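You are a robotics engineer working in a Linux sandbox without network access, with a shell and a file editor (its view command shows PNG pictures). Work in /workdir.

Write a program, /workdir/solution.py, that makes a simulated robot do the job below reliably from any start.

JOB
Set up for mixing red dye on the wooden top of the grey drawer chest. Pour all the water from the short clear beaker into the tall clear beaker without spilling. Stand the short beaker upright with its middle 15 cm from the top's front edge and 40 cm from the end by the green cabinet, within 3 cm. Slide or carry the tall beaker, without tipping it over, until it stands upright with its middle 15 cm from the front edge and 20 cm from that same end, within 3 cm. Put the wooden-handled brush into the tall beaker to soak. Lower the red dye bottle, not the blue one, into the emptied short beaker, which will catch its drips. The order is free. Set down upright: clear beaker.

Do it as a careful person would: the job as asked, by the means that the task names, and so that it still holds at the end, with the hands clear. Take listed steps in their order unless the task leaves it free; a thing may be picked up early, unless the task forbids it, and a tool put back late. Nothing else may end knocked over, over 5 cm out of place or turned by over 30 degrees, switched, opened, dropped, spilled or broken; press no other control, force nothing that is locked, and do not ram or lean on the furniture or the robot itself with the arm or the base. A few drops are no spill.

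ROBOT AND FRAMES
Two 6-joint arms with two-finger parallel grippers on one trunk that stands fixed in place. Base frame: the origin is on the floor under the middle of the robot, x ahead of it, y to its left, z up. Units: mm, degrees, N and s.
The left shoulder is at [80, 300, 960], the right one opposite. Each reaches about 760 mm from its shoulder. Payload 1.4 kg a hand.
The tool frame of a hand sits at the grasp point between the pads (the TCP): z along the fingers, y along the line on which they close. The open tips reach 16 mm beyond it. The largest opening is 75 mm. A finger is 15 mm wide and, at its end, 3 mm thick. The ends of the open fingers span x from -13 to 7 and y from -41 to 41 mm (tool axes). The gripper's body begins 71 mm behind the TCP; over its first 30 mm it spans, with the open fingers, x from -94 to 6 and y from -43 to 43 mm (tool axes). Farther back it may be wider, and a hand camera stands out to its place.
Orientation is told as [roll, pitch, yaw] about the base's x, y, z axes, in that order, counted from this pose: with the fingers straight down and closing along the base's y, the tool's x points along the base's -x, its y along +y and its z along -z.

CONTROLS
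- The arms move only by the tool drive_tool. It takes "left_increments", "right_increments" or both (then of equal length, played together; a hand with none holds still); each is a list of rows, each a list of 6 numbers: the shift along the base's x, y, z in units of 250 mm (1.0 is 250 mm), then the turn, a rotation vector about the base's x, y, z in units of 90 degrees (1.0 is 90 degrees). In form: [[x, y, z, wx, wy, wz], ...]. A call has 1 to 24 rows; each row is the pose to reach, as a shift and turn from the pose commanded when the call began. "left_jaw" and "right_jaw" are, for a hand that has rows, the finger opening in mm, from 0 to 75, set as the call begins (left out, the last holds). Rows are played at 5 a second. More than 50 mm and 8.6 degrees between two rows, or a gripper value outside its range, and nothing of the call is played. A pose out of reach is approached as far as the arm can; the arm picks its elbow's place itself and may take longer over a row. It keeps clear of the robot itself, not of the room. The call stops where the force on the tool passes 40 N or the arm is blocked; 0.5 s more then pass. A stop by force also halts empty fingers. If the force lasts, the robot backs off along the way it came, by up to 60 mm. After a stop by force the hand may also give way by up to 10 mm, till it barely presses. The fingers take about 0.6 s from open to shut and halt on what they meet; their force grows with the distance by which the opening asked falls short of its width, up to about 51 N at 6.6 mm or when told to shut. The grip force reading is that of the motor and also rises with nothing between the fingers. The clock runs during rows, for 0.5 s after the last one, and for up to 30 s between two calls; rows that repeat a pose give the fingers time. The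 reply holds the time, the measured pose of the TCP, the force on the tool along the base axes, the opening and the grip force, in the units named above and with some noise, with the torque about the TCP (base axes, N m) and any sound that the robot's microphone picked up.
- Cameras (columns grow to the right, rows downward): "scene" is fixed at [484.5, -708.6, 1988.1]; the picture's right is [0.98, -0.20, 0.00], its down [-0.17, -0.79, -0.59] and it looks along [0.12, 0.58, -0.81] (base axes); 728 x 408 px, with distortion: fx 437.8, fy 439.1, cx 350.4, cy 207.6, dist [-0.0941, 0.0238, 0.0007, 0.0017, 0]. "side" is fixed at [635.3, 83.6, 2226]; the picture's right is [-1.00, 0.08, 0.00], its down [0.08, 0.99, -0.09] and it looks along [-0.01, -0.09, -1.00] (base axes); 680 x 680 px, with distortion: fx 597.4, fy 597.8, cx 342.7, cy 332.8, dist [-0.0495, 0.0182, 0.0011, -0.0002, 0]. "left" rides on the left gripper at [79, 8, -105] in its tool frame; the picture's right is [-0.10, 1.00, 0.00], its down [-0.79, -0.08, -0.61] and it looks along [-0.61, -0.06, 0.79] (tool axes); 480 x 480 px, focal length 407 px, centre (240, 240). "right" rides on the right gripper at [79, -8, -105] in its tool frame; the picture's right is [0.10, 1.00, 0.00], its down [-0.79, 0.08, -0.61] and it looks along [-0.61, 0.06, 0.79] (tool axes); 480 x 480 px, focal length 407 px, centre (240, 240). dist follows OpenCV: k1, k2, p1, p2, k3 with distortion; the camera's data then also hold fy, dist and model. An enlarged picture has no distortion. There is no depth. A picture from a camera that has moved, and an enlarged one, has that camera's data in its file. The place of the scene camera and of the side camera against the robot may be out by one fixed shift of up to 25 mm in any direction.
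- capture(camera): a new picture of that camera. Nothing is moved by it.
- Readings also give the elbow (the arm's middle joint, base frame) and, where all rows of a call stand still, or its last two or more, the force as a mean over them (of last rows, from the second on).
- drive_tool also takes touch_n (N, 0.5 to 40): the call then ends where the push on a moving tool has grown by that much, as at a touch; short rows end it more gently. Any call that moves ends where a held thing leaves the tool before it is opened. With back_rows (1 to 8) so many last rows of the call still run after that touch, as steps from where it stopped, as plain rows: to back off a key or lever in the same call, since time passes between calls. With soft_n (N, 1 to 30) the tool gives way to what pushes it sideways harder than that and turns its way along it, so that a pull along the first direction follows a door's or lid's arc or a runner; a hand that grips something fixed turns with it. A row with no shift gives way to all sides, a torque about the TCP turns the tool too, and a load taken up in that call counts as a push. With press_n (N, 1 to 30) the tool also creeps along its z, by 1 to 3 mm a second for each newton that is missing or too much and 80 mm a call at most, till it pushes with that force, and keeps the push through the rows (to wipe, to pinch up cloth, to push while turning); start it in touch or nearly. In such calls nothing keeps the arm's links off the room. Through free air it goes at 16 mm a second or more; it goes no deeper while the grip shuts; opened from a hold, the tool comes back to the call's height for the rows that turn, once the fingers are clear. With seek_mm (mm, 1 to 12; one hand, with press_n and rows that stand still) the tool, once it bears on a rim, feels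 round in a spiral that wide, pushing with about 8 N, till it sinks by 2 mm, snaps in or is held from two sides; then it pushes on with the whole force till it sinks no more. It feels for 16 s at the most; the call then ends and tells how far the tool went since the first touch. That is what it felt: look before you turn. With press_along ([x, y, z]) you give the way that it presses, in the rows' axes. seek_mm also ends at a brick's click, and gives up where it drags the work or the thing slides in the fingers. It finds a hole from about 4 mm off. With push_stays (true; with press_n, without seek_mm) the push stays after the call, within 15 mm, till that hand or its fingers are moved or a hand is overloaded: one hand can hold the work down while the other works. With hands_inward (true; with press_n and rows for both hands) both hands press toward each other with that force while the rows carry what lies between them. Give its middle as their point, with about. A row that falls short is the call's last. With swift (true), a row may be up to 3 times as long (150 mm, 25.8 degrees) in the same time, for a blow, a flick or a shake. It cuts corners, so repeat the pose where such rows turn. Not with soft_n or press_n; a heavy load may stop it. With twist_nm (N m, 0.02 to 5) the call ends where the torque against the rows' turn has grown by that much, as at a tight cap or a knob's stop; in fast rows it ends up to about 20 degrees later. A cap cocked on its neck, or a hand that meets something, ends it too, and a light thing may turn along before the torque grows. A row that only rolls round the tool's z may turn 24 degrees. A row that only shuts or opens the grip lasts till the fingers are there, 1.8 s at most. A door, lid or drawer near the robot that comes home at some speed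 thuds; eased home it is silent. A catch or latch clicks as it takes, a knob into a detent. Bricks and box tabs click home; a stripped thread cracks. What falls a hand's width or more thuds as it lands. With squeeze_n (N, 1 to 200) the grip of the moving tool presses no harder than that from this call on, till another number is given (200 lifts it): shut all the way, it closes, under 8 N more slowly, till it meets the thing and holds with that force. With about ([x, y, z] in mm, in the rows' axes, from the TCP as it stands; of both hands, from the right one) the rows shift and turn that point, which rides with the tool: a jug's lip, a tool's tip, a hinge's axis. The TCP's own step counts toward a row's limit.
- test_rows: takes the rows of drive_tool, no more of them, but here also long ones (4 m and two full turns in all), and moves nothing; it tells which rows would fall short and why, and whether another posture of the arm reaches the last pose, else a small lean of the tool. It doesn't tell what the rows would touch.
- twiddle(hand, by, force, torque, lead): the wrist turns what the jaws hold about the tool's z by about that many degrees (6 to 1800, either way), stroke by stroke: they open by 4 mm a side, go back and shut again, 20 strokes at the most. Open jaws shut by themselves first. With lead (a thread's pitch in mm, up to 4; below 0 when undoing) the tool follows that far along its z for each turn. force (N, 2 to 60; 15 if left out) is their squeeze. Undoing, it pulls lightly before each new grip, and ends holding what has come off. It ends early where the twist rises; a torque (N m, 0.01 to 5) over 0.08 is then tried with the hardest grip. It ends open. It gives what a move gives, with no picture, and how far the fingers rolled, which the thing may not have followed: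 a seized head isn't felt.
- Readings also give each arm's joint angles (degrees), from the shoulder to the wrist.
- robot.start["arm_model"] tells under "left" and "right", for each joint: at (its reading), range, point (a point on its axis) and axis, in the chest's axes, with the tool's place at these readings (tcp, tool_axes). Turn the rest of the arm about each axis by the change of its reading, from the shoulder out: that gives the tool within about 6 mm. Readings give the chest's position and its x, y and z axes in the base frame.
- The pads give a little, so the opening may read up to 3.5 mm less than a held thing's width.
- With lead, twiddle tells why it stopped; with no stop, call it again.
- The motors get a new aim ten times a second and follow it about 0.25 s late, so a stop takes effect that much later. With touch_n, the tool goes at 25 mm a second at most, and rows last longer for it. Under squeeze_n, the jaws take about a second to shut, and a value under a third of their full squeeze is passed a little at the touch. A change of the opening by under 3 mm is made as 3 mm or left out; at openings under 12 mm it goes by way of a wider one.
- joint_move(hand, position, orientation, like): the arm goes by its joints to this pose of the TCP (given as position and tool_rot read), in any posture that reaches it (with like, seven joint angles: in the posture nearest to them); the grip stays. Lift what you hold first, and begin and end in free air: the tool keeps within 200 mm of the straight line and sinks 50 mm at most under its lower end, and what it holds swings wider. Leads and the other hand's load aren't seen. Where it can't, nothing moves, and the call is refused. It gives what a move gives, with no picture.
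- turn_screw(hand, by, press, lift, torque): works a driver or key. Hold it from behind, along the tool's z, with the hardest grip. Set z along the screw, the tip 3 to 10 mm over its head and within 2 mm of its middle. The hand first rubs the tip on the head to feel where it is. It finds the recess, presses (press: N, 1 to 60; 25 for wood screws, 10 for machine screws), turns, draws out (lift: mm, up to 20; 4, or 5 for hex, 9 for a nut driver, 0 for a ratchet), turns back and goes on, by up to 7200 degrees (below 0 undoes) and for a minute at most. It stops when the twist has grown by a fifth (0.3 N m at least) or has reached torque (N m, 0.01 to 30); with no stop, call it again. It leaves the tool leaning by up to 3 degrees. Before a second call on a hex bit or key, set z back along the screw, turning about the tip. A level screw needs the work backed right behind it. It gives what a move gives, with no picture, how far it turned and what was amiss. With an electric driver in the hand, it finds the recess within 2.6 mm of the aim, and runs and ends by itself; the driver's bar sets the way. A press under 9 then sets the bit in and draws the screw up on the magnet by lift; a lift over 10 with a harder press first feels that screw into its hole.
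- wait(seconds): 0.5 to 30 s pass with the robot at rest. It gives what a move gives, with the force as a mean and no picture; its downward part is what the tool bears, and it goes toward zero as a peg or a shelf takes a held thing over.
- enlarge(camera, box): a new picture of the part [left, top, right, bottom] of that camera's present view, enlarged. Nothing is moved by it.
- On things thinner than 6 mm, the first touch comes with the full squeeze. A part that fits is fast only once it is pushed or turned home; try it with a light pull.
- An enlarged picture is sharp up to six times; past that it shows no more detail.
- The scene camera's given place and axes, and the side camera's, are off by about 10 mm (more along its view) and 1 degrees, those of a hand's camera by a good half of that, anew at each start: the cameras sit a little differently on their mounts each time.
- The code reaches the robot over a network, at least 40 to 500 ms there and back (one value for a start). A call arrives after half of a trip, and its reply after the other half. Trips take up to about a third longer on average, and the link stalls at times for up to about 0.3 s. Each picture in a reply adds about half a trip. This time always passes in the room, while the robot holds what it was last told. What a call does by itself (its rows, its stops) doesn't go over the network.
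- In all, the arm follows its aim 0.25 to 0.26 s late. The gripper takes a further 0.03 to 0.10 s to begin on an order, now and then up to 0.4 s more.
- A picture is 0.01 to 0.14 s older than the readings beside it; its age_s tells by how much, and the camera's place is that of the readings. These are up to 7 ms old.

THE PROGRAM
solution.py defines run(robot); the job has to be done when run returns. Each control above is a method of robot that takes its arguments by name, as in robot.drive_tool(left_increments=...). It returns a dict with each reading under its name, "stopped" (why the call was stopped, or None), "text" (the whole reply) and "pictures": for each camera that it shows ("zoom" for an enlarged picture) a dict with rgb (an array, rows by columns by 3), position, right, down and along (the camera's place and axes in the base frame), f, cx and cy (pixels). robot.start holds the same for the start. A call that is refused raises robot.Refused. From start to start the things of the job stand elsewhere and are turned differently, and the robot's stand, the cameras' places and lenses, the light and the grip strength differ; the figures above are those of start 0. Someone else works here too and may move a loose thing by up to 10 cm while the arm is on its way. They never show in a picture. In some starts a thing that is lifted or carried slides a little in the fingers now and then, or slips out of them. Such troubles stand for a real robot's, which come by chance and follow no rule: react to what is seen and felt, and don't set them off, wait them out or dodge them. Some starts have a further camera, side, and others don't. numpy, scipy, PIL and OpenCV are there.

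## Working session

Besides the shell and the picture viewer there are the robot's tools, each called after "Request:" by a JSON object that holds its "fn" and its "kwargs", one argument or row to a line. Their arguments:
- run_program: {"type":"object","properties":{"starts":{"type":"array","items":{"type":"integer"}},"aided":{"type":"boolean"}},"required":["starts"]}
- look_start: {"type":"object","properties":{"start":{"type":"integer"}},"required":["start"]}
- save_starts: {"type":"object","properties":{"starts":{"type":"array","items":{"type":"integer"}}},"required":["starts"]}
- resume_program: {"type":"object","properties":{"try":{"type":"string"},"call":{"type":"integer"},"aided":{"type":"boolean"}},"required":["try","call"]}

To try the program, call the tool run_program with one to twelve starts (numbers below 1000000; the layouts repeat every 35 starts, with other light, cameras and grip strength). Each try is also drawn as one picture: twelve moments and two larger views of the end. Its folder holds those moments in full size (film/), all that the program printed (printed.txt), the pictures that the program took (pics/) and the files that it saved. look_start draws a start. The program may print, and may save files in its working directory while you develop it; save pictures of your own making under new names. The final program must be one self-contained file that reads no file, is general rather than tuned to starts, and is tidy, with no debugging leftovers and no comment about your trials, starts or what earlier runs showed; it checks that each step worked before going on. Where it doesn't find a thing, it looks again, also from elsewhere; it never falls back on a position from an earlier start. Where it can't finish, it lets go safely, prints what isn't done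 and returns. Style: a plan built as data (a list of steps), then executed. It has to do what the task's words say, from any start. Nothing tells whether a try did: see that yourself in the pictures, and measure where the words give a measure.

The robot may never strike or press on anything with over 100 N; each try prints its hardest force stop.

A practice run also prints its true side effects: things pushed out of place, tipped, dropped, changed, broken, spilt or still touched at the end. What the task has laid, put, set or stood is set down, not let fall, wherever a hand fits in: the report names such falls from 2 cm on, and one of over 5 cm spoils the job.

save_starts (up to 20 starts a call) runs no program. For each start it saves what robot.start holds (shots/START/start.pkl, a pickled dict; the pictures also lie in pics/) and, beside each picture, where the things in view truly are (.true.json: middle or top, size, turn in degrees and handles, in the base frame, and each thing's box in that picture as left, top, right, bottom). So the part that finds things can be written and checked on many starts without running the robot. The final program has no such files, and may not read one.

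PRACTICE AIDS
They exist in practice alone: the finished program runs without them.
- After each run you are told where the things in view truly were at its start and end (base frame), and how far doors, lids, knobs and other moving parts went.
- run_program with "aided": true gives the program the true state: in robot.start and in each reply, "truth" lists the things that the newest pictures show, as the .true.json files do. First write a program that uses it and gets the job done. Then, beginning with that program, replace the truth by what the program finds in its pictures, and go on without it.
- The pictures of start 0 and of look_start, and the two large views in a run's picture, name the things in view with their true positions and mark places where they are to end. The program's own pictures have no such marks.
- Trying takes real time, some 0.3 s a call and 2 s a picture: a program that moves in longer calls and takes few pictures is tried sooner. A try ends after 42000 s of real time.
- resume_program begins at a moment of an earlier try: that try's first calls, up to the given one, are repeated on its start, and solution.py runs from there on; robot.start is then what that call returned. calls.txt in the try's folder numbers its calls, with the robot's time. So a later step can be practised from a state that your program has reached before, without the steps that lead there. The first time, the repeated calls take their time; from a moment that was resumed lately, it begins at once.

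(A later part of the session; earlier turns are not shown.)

View /workdir/v/show.png

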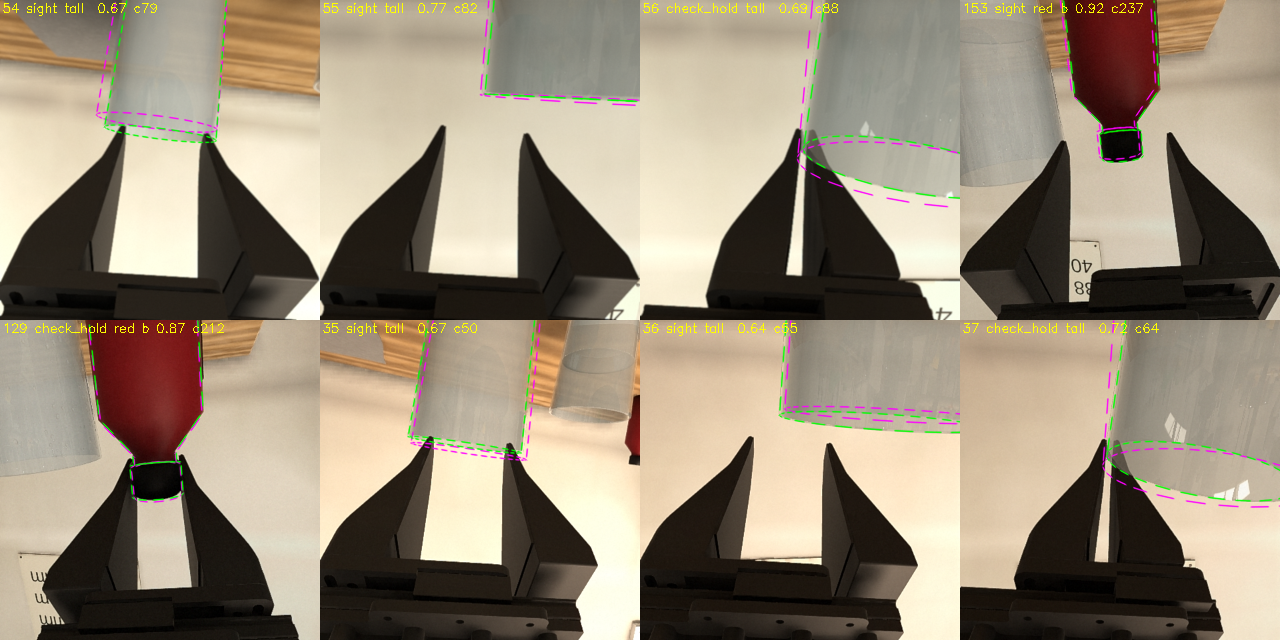

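```bash
cd /workdir; wc -l src/*.py; cat src/10_geom.py
```

```text
  299 src/10_geom.py
  293 src/20_plan.py
   46 src/25_route.py
  413 src/30_view.py
  103 src/40_arm.py
  322 src/60_job.py
 1476 total
"""Set up for mixing red dye on the drawer chest.

Both beakers are wider than the jaws, so they are pinched by the wall; the bottle is
taken by its cap and the brush by the end of its handle. The fixed cameras find the top
and the things on it, a hand's camera guides each grip. Units are mm and degrees; a pose
is a 4 x 4 matrix in the base frame.
"""
import re
from copy import copy
from dataclasses import dataclass, replace

import cv2
import numpy as np
from scipy.spatial.transform import Rotation

# ---------------------------------------------------------------------------- the job

# The top's frame starts at its front corner by the green cabinet: x runs along the
# front edge and y towards the wall.
TOP_HEIGHT = 920.0
TOP_SIZE = (1060.0, 640.0)
TOP_THICKNESS = 20.0
TALL, SHORT, RED, BLUE, BRUSH = ("tall beaker", "short beaker", "red bottle", "blue bottle",
                                 "brush")
BEAKERS = (TALL, SHORT)
GOALS = {TALL: (200.0, 150.0), SHORT: (400.0, 150.0)}
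GOAL_TOLERANCE = 18.0
CONTAINERS = {RED: SHORT, BRUSH: TALL}
FLOOR_THICKNESS = 4.0

# A thing's frame starts at the middle of its foot (the brush's: of its bristles' end),
# with z along its axis. Profiles list (z, radius).
BOTTLE_PROFILE = ((0, 25.5), (90, 25.5), (108, 11), (114, 11), (114.1, 13), (130, 13))
PROFILES = {
    TALL: ((0, 42.5), (150, 50)),
    SHORT: ((0, 34), (100, 40)),
    RED: BOTTLE_PROFILE,
    BLUE: BOTTLE_PROFILE,
    BRUSH: ((0, 14), (58, 14), (58.1, 8.5), (183, 8.5), (188, 4)),
}
HEIGHT = {name: profile[-1][0] for name, profile in PROFILES.items()}
LYING_AXIS_HEIGHT = {BRUSH: 8.0, RED: 25.5}

# --------------------------------------------------------------------------- geometry

UP = np.array([0.0, 0.0, 1.0])
FINGERS_DOWN = np.diag([-1.0, 1.0, -1.0, 1.0])


def shift(x, y, z):
    """Translation(s); the arguments broadcast."""
    offset = np.stack(np.broadcast_arrays(x, y, z), -1)
    pose = np.broadcast_to(np.eye(4), offset.shape[:-1] + (4, 4)).copy()
    pose[..., :3, 3] = offset
    return pose


def turn(axis, degrees):
    """Rotation(s) about the axis 'x', 'y' or 'z'."""
    i, j = {"x": (1, 2), "y": (2, 0), "z": (0, 1)}[axis]
    angle = np.radians(degrees)
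    pose = np.broadcast_to(np.eye(4), np.shape(angle) + (4, 4)).copy()
    pose[..., i, i] = pose[..., j, j] = np.cos(angle)
    pose[..., j, i] = np.sin(angle)
    pose[..., i, j] = -np.sin(angle)
    return pose


def moved(pose, offset, spin=(0.0, 0.0, 0.0)):
    """The pose shifted, and turned about its own origin, in base axes."""
    result = pose.copy()
    result[:3, :3] = Rotation.from_rotvec(spin, degrees=True).as_matrix() @ pose[:3, :3]
    result[:3, 3] += offset
    return result


def difference(start, end):
    """The shift and the rotation vector that lead from one pose to another."""
    spin = Rotation.from_matrix(end[:3, :3] @ start[:3, :3].T).as_rotvec(degrees=True)
    return end[:3, 3] - start[:3, 3], spin


def between(start, end, step, turn_step):
    """Evenly spaced poses after start, up to and including end."""
    offset, spin = difference(start, end)
    count = int(max(np.linalg.norm(offset) / step, np.linalg.norm(spin) / turn_step)) + 1
    share = np.arange(1, count + 1)[:, None] / count
    poses = shift(*(start[:3, 3] + share * offset).T)
    poses[:, :3, :3] = (Rotation.from_rotvec(share * spin, degrees=True).as_matrix()
                        @ start[:3, :3])
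    return poses


def along(waypoints, step, turn_step):
    return np.concatenate([between(a, b, step, turn_step)
                           for a, b in zip(waypoints, waypoints[1:])])


def transform(pose, points):
    """Points (n, 3) under a pose or a stack of poses."""
    return (np.asarray(points, float) @ np.swapaxes(pose[..., :3, :3], -1, -2)
            + pose[..., None, :3, 3])


def inverse(pose):
    return np.linalg.inv(pose)


def unit(vectors):
    return vectors / np.maximum(np.linalg.norm(vectors, axis=-1, keepdims=True), 1e-9)


def limited(vector, most):
    return vector * most / max(np.linalg.norm(vector), most)


def heading(vector):
    return np.degrees(np.arctan2(vector[1], vector[0]))


def lean(pose):
    """The angle between a thing's axis and the vertical."""
    return np.degrees(np.arccos(np.clip(pose[2, 2], -1, 1)))


def untwisted(pose, like):
    """A round thing's pose, spun about its own axis to agree best with another."""
    return pose @ turn("z", heading(pose[:3, :3].T @ like[:3, 0]))


def apart(a, b):
    """The level distance between the origins of two poses."""
    return np.linalg.norm(a[:2, 3] - b[:2, 3])


def standing(x, y):
    return shift(x, y, TOP_HEIGHT)


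def lying(name, x, y, direction):
    """A thing flat on the top, its axis pointing that way from its foot."""
    return (shift(x, y, TOP_HEIGHT + LYING_AXIS_HEIGHT[name]) @ turn("z", direction)
            @ turn("y", 90.0))


def mixes(*ranges):
    """All mixes of one value from each range, as one row for each range."""
    return np.reshape(np.meshgrid(*ranges), (len(ranges), -1)).astype(float)


def circle(radius, z, count):
    angle = np.arange(count) * 2 * np.pi / count
    return np.stack([radius * np.cos(angle), radius * np.sin(angle), np.full(count, z)], 1)


def radius_at(name, z):
    return np.interp(z, *np.transpose(PROFILES[name]))


# ------------------------------------------------------------------ reach and clearance

SHOULDERS = {"left": np.array([60.0, 300.0, 960.0]), "right": np.array([60.0, -300.0, 960.0])}
UPPER_ARM, FOREARM, FOREARM_SET, SHOULDER_OFFSET, WRIST_LINK = 264.0, 252.2, 13.75, 20.0, 74.0
TCP_FROM_WRIST = np.array([44.0, 0.0, 166.3])

# In the tool frame: the hand's camera, and a line of sight that passes the fingertips.
HAND_CAMERA = np.array([79.0, 0.0, -105.0])
HAND_SIGHT = np.array([-0.39, 0.0, 0.92])

REST = {side: shift(285.0, shoulder[1], 1020.0) @ turn("y", -50.0) @ FINGERS_DOWN
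        for side, shoulder in SHOULDERS.items()}


def posture(side, tools):
    """For tool poses (n, 4, 4): the degrees left to the nearest joint limit, and the
    places of the elbow and of the forearm's end."""
    wrist = tools[:, :3, 3] - tools[:, :3, :3] @ TCP_FROM_WRIST - SHOULDERS[side]
    outward = unit(wrist * [1, 1, 0])
    normal = np.cross(UP, outward)
    tool_x, tool_z = tools[:, :3, 0], tools[:, :3, 2]
    pitch = np.arctan2((tool_z * outward).sum(1), tool_z[:, 2]) % (2 * np.pi)
    link = outward * np.sin(pitch)[:, None] + UP * np.cos(pitch)[:, None]
    forearm_end = wrist - WRIST_LINK * link
    out, up = (forearm_end * outward).sum(1) - SHOULDER_OFFSET, forearm_end[:, 2]
    span = np.hypot(out, up)
    bend = np.arccos(np.clip((span ** 2 - UPPER_ARM ** 2 - FOREARM ** 2)
                             / (2 * UPPER_ARM * FOREARM), -1, 1))
    lift = np.arctan2(out, up) - np.arctan2(FOREARM * np.sin(bend),
                                            UPPER_ARM + FOREARM * np.cos(bend))
    swing = np.arcsin(np.clip((tool_z * normal).sum(1), -1, 1))
    roll = np.arccos(np.clip((np.cross(normal, link) * tool_x).sum(1), -1, 1))
    camera = transform(tools, [HAND_CAMERA])[:, 0] - SHOULDERS[side]
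    slack = np.min([
        np.linalg.norm(np.maximum(camera, (-np.inf, -np.inf, 0)), axis=1) - 105,
        100 - np.abs(np.degrees(np.arctan2(wrist[:, 1], wrist[:, 0]))),
        np.degrees(lift) + 70,
        170 - FOREARM_SET - np.degrees(bend),
        (UPPER_ARM + FOREARM - span) / 2,
        88 - np.abs(np.degrees(pitch - lift - bend) - FOREARM_SET),
        75 - np.abs(np.degrees(swing)),
        118 - np.degrees(roll),
    ], axis=0)
    elbow = (outward * (SHOULDER_OFFSET + UPPER_ARM * np.sin(lift))[:, None]
             + UP * UPPER_ARM * np.cos(lift)[:, None])
    return slack, elbow + SHOULDERS[side], forearm_end + SHOULDERS[side]


def finger_spheres(jaw):
    """Rows of (x, y, z, radius) in the tool frame."""
    one = ((-1, 2, 10, 6), (-2, 3, -6, 8), (-5, 8, -28, 12), (-9, 12, -54, 16),
           (-32, 8, -44, 15), (-58, 8, -62, 14))
    return np.array([(x, sign * (jaw / 2 + y), z, r) for x, y, z, r in one for sign in (-1, 1)])


HAND_SPHERES = np.array(
    [(x, y, -90, 21) for x in (-14, -44, -74) for y in (-27, 0, 27)]
    + [(-44, 0, -125, 36), (-44, 0, -166, 40), (10, 0, -125, 10), (35, 0, -120, 10),
       (58, 0, -115, 12), (84, 0, -112, 22)], float)


def thing_spheres(name):
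    levels = np.linspace(0, HEIGHT[name], int(HEIGHT[name] / 30) + 2)
    rings = np.concatenate([circle(radius_at(name, z), z, 12) for z in levels])
    return np.column_stack([rings, np.zeros(len(rings))])


def distance_to(name, pose, points):
    """The distance of points from a thing, taken as solid; negative inside."""
    local = (points - pose[:3, 3]) @ pose[:3, :3]
    z = local[..., 2]
    side = np.hypot(local[..., 0], local[..., 1]) - radius_at(name, z)
    end = np.maximum(z - HEIGHT[name], -z)
    return (np.hypot(np.maximum(side, 0), np.maximum(end, 0))
            + np.minimum(np.maximum(side, end), 0))


def arm_spheres(side, tool, jaw):
    """Spheres that fill a whole arm, as rows of (x, y, z, radius) in the base frame."""
    _, (elbow,), (forearm_end,) = posture(side, tool[None])
    links = np.concatenate([np.linspace(SHOULDERS[side], elbow, 7),
                            np.linspace(elbow, forearm_end, 7)])
    hand = np.concatenate([HAND_SPHERES, finger_spheres(jaw)])
    hand[:, :3] = transform(tool, hand[:, :3])
    return np.concatenate([hand, np.column_stack([links, np.full(len(links), 42.0)])])


@dataclass
class Scene:
    """What is known: the top's pose, the poses of the things on it, whether the water is
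    poured, and by how much more than usual all these places may be off."""
    top: np.ndarray
    things: dict
    poured: bool = False
    doubt: float = 0.0

    def goal(self, name):
        """Where a thing is to end."""
        if name in CONTAINERS:
            return shift(*self.things[CONTAINERS[name]][:3, 3] + FLOOR_THICKNESS * UP)
        return self.top @ shift(*GOALS[name], 0.0)

    def container_of(self, name):
        container = CONTAINERS.get(name)
        if {name, container} <= set(self.things) and lean(self.things[name]) < 45:
            if apart(self.things[name], self.things[container]) < radius_at(container, 0):
                return container
        return None

    def contents(self, name):
        return [other for other in self.things if name and self.container_of(other) == name]

    def with_thing(self, name, pose):
        """The scene with a thing elsewhere, along with what stands in it."""
        carried = {other: moved(self.things[other], (pose - self.things[name])[:3, 3])
                   for other in self.contents(name)}
        return replace(self, things={**self.things, **carried, name: pose})

    def without(self, name):
        gone = [name, *self.contents(name)]
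        return replace(self, things={n: pose for n, pose in self.things.items() if n not in gone})

    def shifted(self, change):
        return replace(self, top=change @ self.top,
                       things={name: change @ pose for name, pose in self.things.items()})

    def gap(self, side, points, radii, floor=True):
        """The least gap from spheres (n, k) to the things, the wall, the cabinet, the
        other hand at rest and, if asked, the top."""
        local = (points - self.top[:3, 3]) @ self.top[:3, :3]
        other = REST["right" if side == "left" else "left"][:3, 3] - (90, 0, 0)
        gaps = [TOP_SIZE[1] - local[..., 1],
                np.maximum(local[..., 0] + 270, 130 - local[..., 1]),
                np.linalg.norm((points - other)[..., :2], axis=-1) - 120]
        gaps += [distance_to(name, pose, points) for name, pose in self.things.items()]
        if self.contents(TALL):  # the handle may lean out over any part of the rim
            gaps.append(distance_to(TALL, moved(self.things[TALL], 30 * UP), points))
        if floor:
            gaps.append(local[..., 2] + self.doubt)
        return (np.min(gaps, axis=0) - radii).min(axis=1)
```

```bash
cd /workdir; cat src/20_plan.py src/25_route.py
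```

```text
# --------------------------------------------------------------------------- planning

IMPOSSIBLE, EASY_COST, STEP_COST = 1e4, 21.0, 12.0
JAW = {TALL: 40.0, SHORT: 38.0, RED: 56.0, BRUSH: 44.0}
BRUSH_GRIP = 167.0
CARRY_HEIGHT = 35.0
SPINS = np.arange(0.0, 360.0, 10.0)
LOOK_AT = {TALL: 125.0, SHORT: 75.0, RED: 100.0, BRUSH: 60.0}

# The short beaker's tilt, and how far its lip then lies inside and above the tall rim.
POUR_CURVE = np.array([(0, -24, 45), (15, -4, 55), (30, 16, 64), (45, 28, 57), (60, 32, 45),
                       (75, 34, 36), (90, 36, 32), (104, 38, 36)], float)


def strain(side, scene, tools, jaw, target=None, load=None, on_top=False):
    """A cost for each tool pose, rising as the joint limits or obstacles come near.

    The fingers may touch the target. load is (name, its pose in the tool frame). With
    on_top the fingers and the load may touch the top as well.
    """
    shape = tools.shape[:-2]
    tools = tools.reshape(-1, 4, 4)
    slack, elbow, forearm_end = posture(side, tools)
    cost = np.full(len(tools), IMPOSSIBLE)
    reached = slack > 0.5
    if not reached.any():
        return cost.reshape(shape)
    tools, elbow, forearm_end = tools[reached], elbow[reached], forearm_end[reached]
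    share = np.linspace(0, 1, 5)[None, :, None]
    forearm = elbow[:, None] * share + forearm_end[:, None] * (1 - share)
    free = finger_spheres(jaw)
    if load:
        carried = thing_spheres(load[0])
        carried[:, :3] = transform(load[1], carried[:, :3])
        free = np.concatenate([free, carried])
    gap = np.min([
        scene.gap(side, forearm, 42.0),
        scene.gap(side, transform(tools, HAND_SPHERES[:, :3]), HAND_SPHERES[:, 3]),
        scene.without(target).gap(side, transform(tools, free[:, :3]), free[:, 3], not on_top),
    ], axis=0)
    cost[reached] = np.where(gap < 3, IMPOSSIBLE,
                             (np.maximum(28 + scene.doubt - gap, 0) / 5) ** 2
                             + (np.maximum(8 - slack[reached], 0) / 1.5) ** 2)
    return cost.reshape(shape)


def grips(name, container):
    """The ways to hold a thing that goes into this container, or into none: tool poses in
    its frame, and a cost for each."""
    if name in BEAKERS:
        pitch, hand = mixes(np.arange(25, 77, 3), (-1, 1))
        # A long, level finger would wedge the curved wall out of the pinch.
        length = np.interp(pitch, (30, 45, 60), (46, 39, 33))
        depth = length / 2 * np.cos(np.radians(pitch))
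        wall = radius_at(name, HEIGHT[name] - depth) - 3
        tools = (shift(0.0, hand * wall, HEIGHT[name] - depth) @ turn("x", -3.0 * hand)
                 @ turn("y", -pitch) @ FINGERS_DOWN @ shift(-7.0, 0.0, length / 2 - 16))
        return tools, (np.maximum(pitch - 38, 0) / 8) ** 2
    if name == BRUSH:
        pitch, height, flip = mixes(np.arange(55, 116, 5), [BRUSH_GRIP], [0])
        if not container:
            pitch, height, flip = mixes((60, 75, 90, 105, 120), (80, 115, 150), (0, 180))
        tools = (shift(0.0, 0.0, height) @ turn("y", -pitch) @ FINGERS_DOWN
                 @ shift(0.0, 0.0, -7.0) @ turn("z", flip))
        return tools, ((pitch - 82) / 15) ** 2
    pitch = np.arange(30.0, 86, 5)
    tools = (shift(0.0, 0.0, HEIGHT[name] - 8.5) @ turn("y", -pitch) @ FINGERS_DOWN
             @ shift(1.0, 0.0, -4.0))
    return tools, ((pitch - 50) / 20) ** 2


def hovering(name, things, grip):
    """The tool poses from which a grip is closed in on, and to which it is left."""
    if name in BEAKERS:
        return things @ shift(-8.0, 0.0, 12 - 44 * grip[..., 2, 2]) @ grip
    if name == BRUSH:
        return things @ grip @ shift(0.0, 0.0, -36.0)
    return things @ shift(-30.0, 0.0, 6.0) @ grip


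def lookout(side, scene, name, grip):
    """A tool pose like the grip, from which the hand's camera has the thing in full view."""
    pitch = lean(grip @ FINGERS_DOWN)
    spin, nod, distance = mixes(range(-40, 41, 20), range(-10, 31, 10), range(175, 266, 30))
    aim = transform(scene.things[name], [(0, 0, LOOK_AT[name])])[0]
    tools = turn("z", spin) @ moved(grip, -grip[:3, 3]) @ turn("y", nod)
    tools = shift(*aim) @ tools @ shift(*-(HAND_CAMERA + distance[:, None] * HAND_SIGHT).T)
    cost = (strain(side, scene, tools, JAW[name]) + (spin / 18) ** 2 + ((distance - 235) / 30) ** 2
            + (nod / 14) ** 2 + (np.maximum(pitch - nod - 52, 0) / 8) ** 2)
    return tools[np.argmin(cost)]


def pouring(tall, facing, hand, tilts):
    """The short beaker's poses at these tilts. It is held on the side `hand` (+1: its
    y side), and its x axis keeps the direction `facing`."""
    inside, above = (np.interp(tilts, POUR_CURVE[:, 0], POUR_CURVE[:, k]) for k in (1, 2))
    lip = shift(0.0, hand * (radius_at(TALL, HEIGHT[TALL]) - inside), HEIGHT[TALL] + above)
    from_lip = shift(0.0, hand * radius_at(SHORT, HEIGHT[SHORT]), -HEIGHT[SHORT])
    return shift(*tall[:3, 3]) @ turn("z", facing) @ lip @ turn("x", hand * tilts) @ from_lip


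def awkwardness(side, things):
    """A small cost for reaching round a thing instead of straight at it."""
    outward = unit((things[..., :3, 3] - SHOULDERS[side]) * [1, 1, 0])
    return 6 * (1 - (outward * things[..., :3, 0]).sum(-1))


def attitudes(name, pose):
    """A thing's pose spun about its own axis, which changes nothing but where a grip
    comes from, and a cost for each spin."""
    if lean(pose) > 45:
        roll = np.arange(-20.0, 21, 5)
        return pose @ turn("z", roll), (roll / 7) ** 2
    return pose @ turn("z", SPINS), np.zeros(len(SPINS))


def lift_height(container):
    return HEIGHT[container] + 14 - FLOOR_THICKNESS if container else CARRY_HEIGHT


def seat(container):
    """Where a thing is let go, from the middle of its place. The brush goes by the tall
    beaker's wall, so that the fingers stay clear of the rim."""
    return shift(-22.0, 0.0, 7.0) if container == TALL else np.eye(4)


def grip_costs(side, scene, name, tools, place, container):
    """The costs (spins, grips) of taking a thing from a place or of putting it there, and
    the thing's pose for each spin."""
    poses, spin_cost = attitudes(name, place)
    things = poses[:, None]
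    seated = things @ seat(container)
    path = np.stack([seated @ tools, hovering(name, seated, tools),
                     shift(0.0, 0.0, lift_height(container)) @ things @ tools])
    cost = strain(side, scene.with_thing(name, place), path, JAW[name], container or name,
                  on_top=True).max(0)
    return cost + spin_cost[:, None] + (lean(place) < 45) * awkwardness(side, things), poses


def pour_costs(side, scene, tools):
    """The costs (facings, grips) of emptying the held short beaker into the tall one."""
    cost = np.empty((len(SPINS), len(tools)))
    others = scene.without(SHORT)
    for k, grip in enumerate(tools):
        things = pouring(scene.things[TALL], SPINS[:, None], np.sign(grip[1, 3]), POUR_CURVE[:, 0])
        cost[:, k] = (strain(side, others, things @ grip, 10.0, TALL, (SHORT, inverse(grip))).max(1)
                      + awkwardness(side, things[:, 0]))
    return cost


@dataclass
class Step:
    """Take a thing, empty it on the way if so told, and put it at its goal or, with aside,
    at that pose in the top's frame."""
    name: str
    pour: bool = False
    aside: np.ndarray = None

    @property
    def container(self):
        return CONTAINERS.get(self.name) if self.aside is None else None

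    def place(self, scene):
        return scene.goal(self.name) if self.aside is None else scene.top @ self.aside

    def outcome(self, scene):
        return replace(scene.with_thing(self.name, self.place(scene)),
                       poured=scene.poured or self.pour)

    def __str__(self):
        if self.aside is not None:
            return f"set the {self.name} aside"
        if self.container:
            return f"put the {self.name} into the {self.container}"
        return self.pour * "pour the water and " + f"stand the {self.name} at its place"


@dataclass
class Way:
    """How a step is done: the arm, the grip, and the thing's pose spun to suit it."""
    cost: float
    side: str = None
    grip: np.ndarray = None
    source: np.ndarray = None


def open_steps(scene):
    """The steps of the job that are still to do."""
    placed = {name: name in scene.things
              and apart(scene.things[name], scene.goal(name)) < GOAL_TOLERANCE for name in GOALS}
    done = {TALL: placed[TALL], SHORT: placed[SHORT] and scene.poured,
            RED: placed[SHORT] and scene.container_of(RED), BRUSH: scene.container_of(BRUSH)}
    return [Step(name, pour=name == SHORT and not scene.poured) for name in done if not done[name]]


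def is_ready(scene, step):
    """Whether all that must come before a step is done, and its place is free."""
    if step.name not in scene.things or step.pour and TALL not in scene.things:
        return False
    if step.container:
        return scene.poured and step.container not in [other.name for other in open_steps(scene)]
    if step.name == SHORT and scene.contents(SHORT):
        return False
    body = transform(step.place(scene), thing_spheres(step.name)[:, :3])
    return all(distance_to(name, pose, body).min() > 10
               for name, pose in scene.without(step.name).things.items())


def choose_way(scene, step, sides=tuple(SHOULDERS)):
    name, best = step.name, Way(IMPOSSIBLE)
    tools, grip_cost = grips(name, step.container)
    if name == TALL and scene.poured:
        grip_cost = 2 * grip_cost + 5
    for side in sides:
        put = grip_costs(side, scene, name, tools, step.place(scene), step.container)[0].min(0)
        if put.min() >= best.cost:
            continue
        pick, sources = grip_costs(side, scene, name, tools, scene.things[name],
                                   scene.container_of(name))
        cost = STEP_COST + grip_cost + pick.min(0) + put
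        hopeful = cost < best.cost
        if step.pour:
            cost[hopeful] += pour_costs(side, scene, tools[hopeful]).min(0)
        k = np.argmin(cost)
        if cost[k] < best.cost:
            best = Way(cost[k], side, tools[k], sources[np.argmin(pick[:, k])])
    return best


def best_order(scene):
    """The cheapest order of the open steps, with its cost. Steps that can't be done are
    left out, at a high cost."""
    todo = open_steps(scene)
    orders = [(IMPOSSIBLE * len(todo), [])]
    for step in todo:
        cost = choose_way(scene, step).cost if is_ready(scene, step) else IMPOSSIBLE
        if cost < IMPOSSIBLE:
            later_cost, later = best_order(step.outcome(scene))
            orders.append((cost + later_cost, [step, *later]))
    return min(orders, key=lambda order: order[0])


def free_spots(scene, name):
    """Poses in the top's frame where a thing is in nobody's way."""
    rests = [np.eye(4)]
    if name == BRUSH:
        rests = [moved(lying(name, 0.0, 0.0, direction), -TOP_HEIGHT * UP)
                 @ shift(0.0, 0.0, -HEIGHT[name] / 2) for direction in (25.0, 155.0)]
    taken = [*scene.without(name).things.items(), *((other, scene.goal(other)) for other in GOALS)]
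    spots = [shift(x, y, 0.0) @ rest for x in np.arange(85.0, 950, 65)
             for y in np.arange(90.0, 420, 65) for rest in rests]
    body = thing_spheres(name)[:, :3]
    return [spot for spot in spots if transform(spot, body)[:, :2].min() > 30
            and min(apart(scene.top @ spot, shift(*point)) for point in SHOULDERS.values()) < 600
            and all(distance_to(other, pose, transform(scene.top @ spot, body)).min() > 45
                    for other, pose in taken)]


def aside_steps(scene, name):
    """The most promising steps that set a thing aside, for the other arm or for later."""
    later = scene
    if name in CONTAINERS:
        later = scene.with_thing(TALL, scene.goal(TALL)).with_thing(SHORT, scene.goal(SHORT))
    rated = []
    for spot in free_spots(scene, name):
        step = Step(name, aside=spot)
        cost = choose_way(scene, step).cost
        if cost < IMPOSSIBLE:
            rated.append((cost + choose_way(step.outcome(later), Step(name)).cost, cost, step))
    chosen = []
    for _, cost, step in sorted(rated, key=lambda entry: entry[0]):
        if all(apart(step.aside, other.aside) > 100 for _, other in chosen):
            chosen.append((cost, step))
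    return chosen[:3]


def make_plan(scene):
    """The list of steps that does the rest of the job with the least strain."""
    opening = []
    cost, steps = best_order(scene)
    while cost > EASY_COST * len(steps) and len(opening) < 3:
        trials = [(aside_cost, aside, *best_order(aside.outcome(scene)))
                  for name in JAW if name in scene.things
                  for aside_cost, aside in aside_steps(scene, name)]
        better = [trial for trial in trials if trial[0] + trial[2] < cost]
        if not better:
            break
        _, aside, cost, steps = min(better, key=lambda trial: trial[0] + trial[2])
        opening.append(aside)
        scene = aside.outcome(scene)
    return opening + steps


def route(side, scene, start, end, jaw, load=None, upright=False):
    """Waypoints from start to end that keep clear of everything, or None.

    Straight and raised ways are tried along with random detours. With upright, the tool
    turns about the vertical only.
    """
    def cost_of(waypoints):
        poses = along(waypoints, 14.0, 7.0)
        cost = strain(side, scene, poses, jaw, load=load)
        if cost[0] >= IMPOSSIBLE and len(cost) > 4:
            cost = cost[3:]
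        return cost.max() + 0.3 * cost.sum() + 0.25 * len(poses)

    def detour(share):
        offset, spin = difference(start, end)
        pose = moved(start, share * offset, share * spin)
        jump = random.normal(0, 1, 3) * (80, 80, 60) + (-25, 0, 35)
        pose = moved(pose, jump, UP * random.normal(0, 15))
        if upright:
            return pose
        return moved(pose, np.zeros(3), random.normal(0, 8, 3) - pose[:3, 1] * random.normal(10, 15))

    random = np.random.default_rng(0)
    ways = [[start, end]]
    for height in range(1020, 1280, 30):
        ways.append([start] + [moved(pose, UP * max(height - pose[2, 3], 0))
                               for pose in (start, end)] + [end])
    best = min(ways, key=cost_of)
    least = cost_of(best)
    for attempt in range(1500):
        if attempt > 250 and least < IMPOSSIBLE:
            break
        if attempt % 2 and len(best) > 2:
            way = list(best)
            k = random.integers(1, len(way) - 1)
            spin = random.normal(0, 5, 3) * (UP if upright else 1)
            way[k] = moved(way[k], random.normal(0, 20, 3), spin)
        else:
            shares = np.sort(random.uniform(0, 1, random.integers(1, 4)))
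            way = [start] + [detour(share) for share in shares] + [end]
        cost = cost_of(way)
        if cost < least:
            best, least = way, cost
    return best if least < IMPOSSIBLE else None
```

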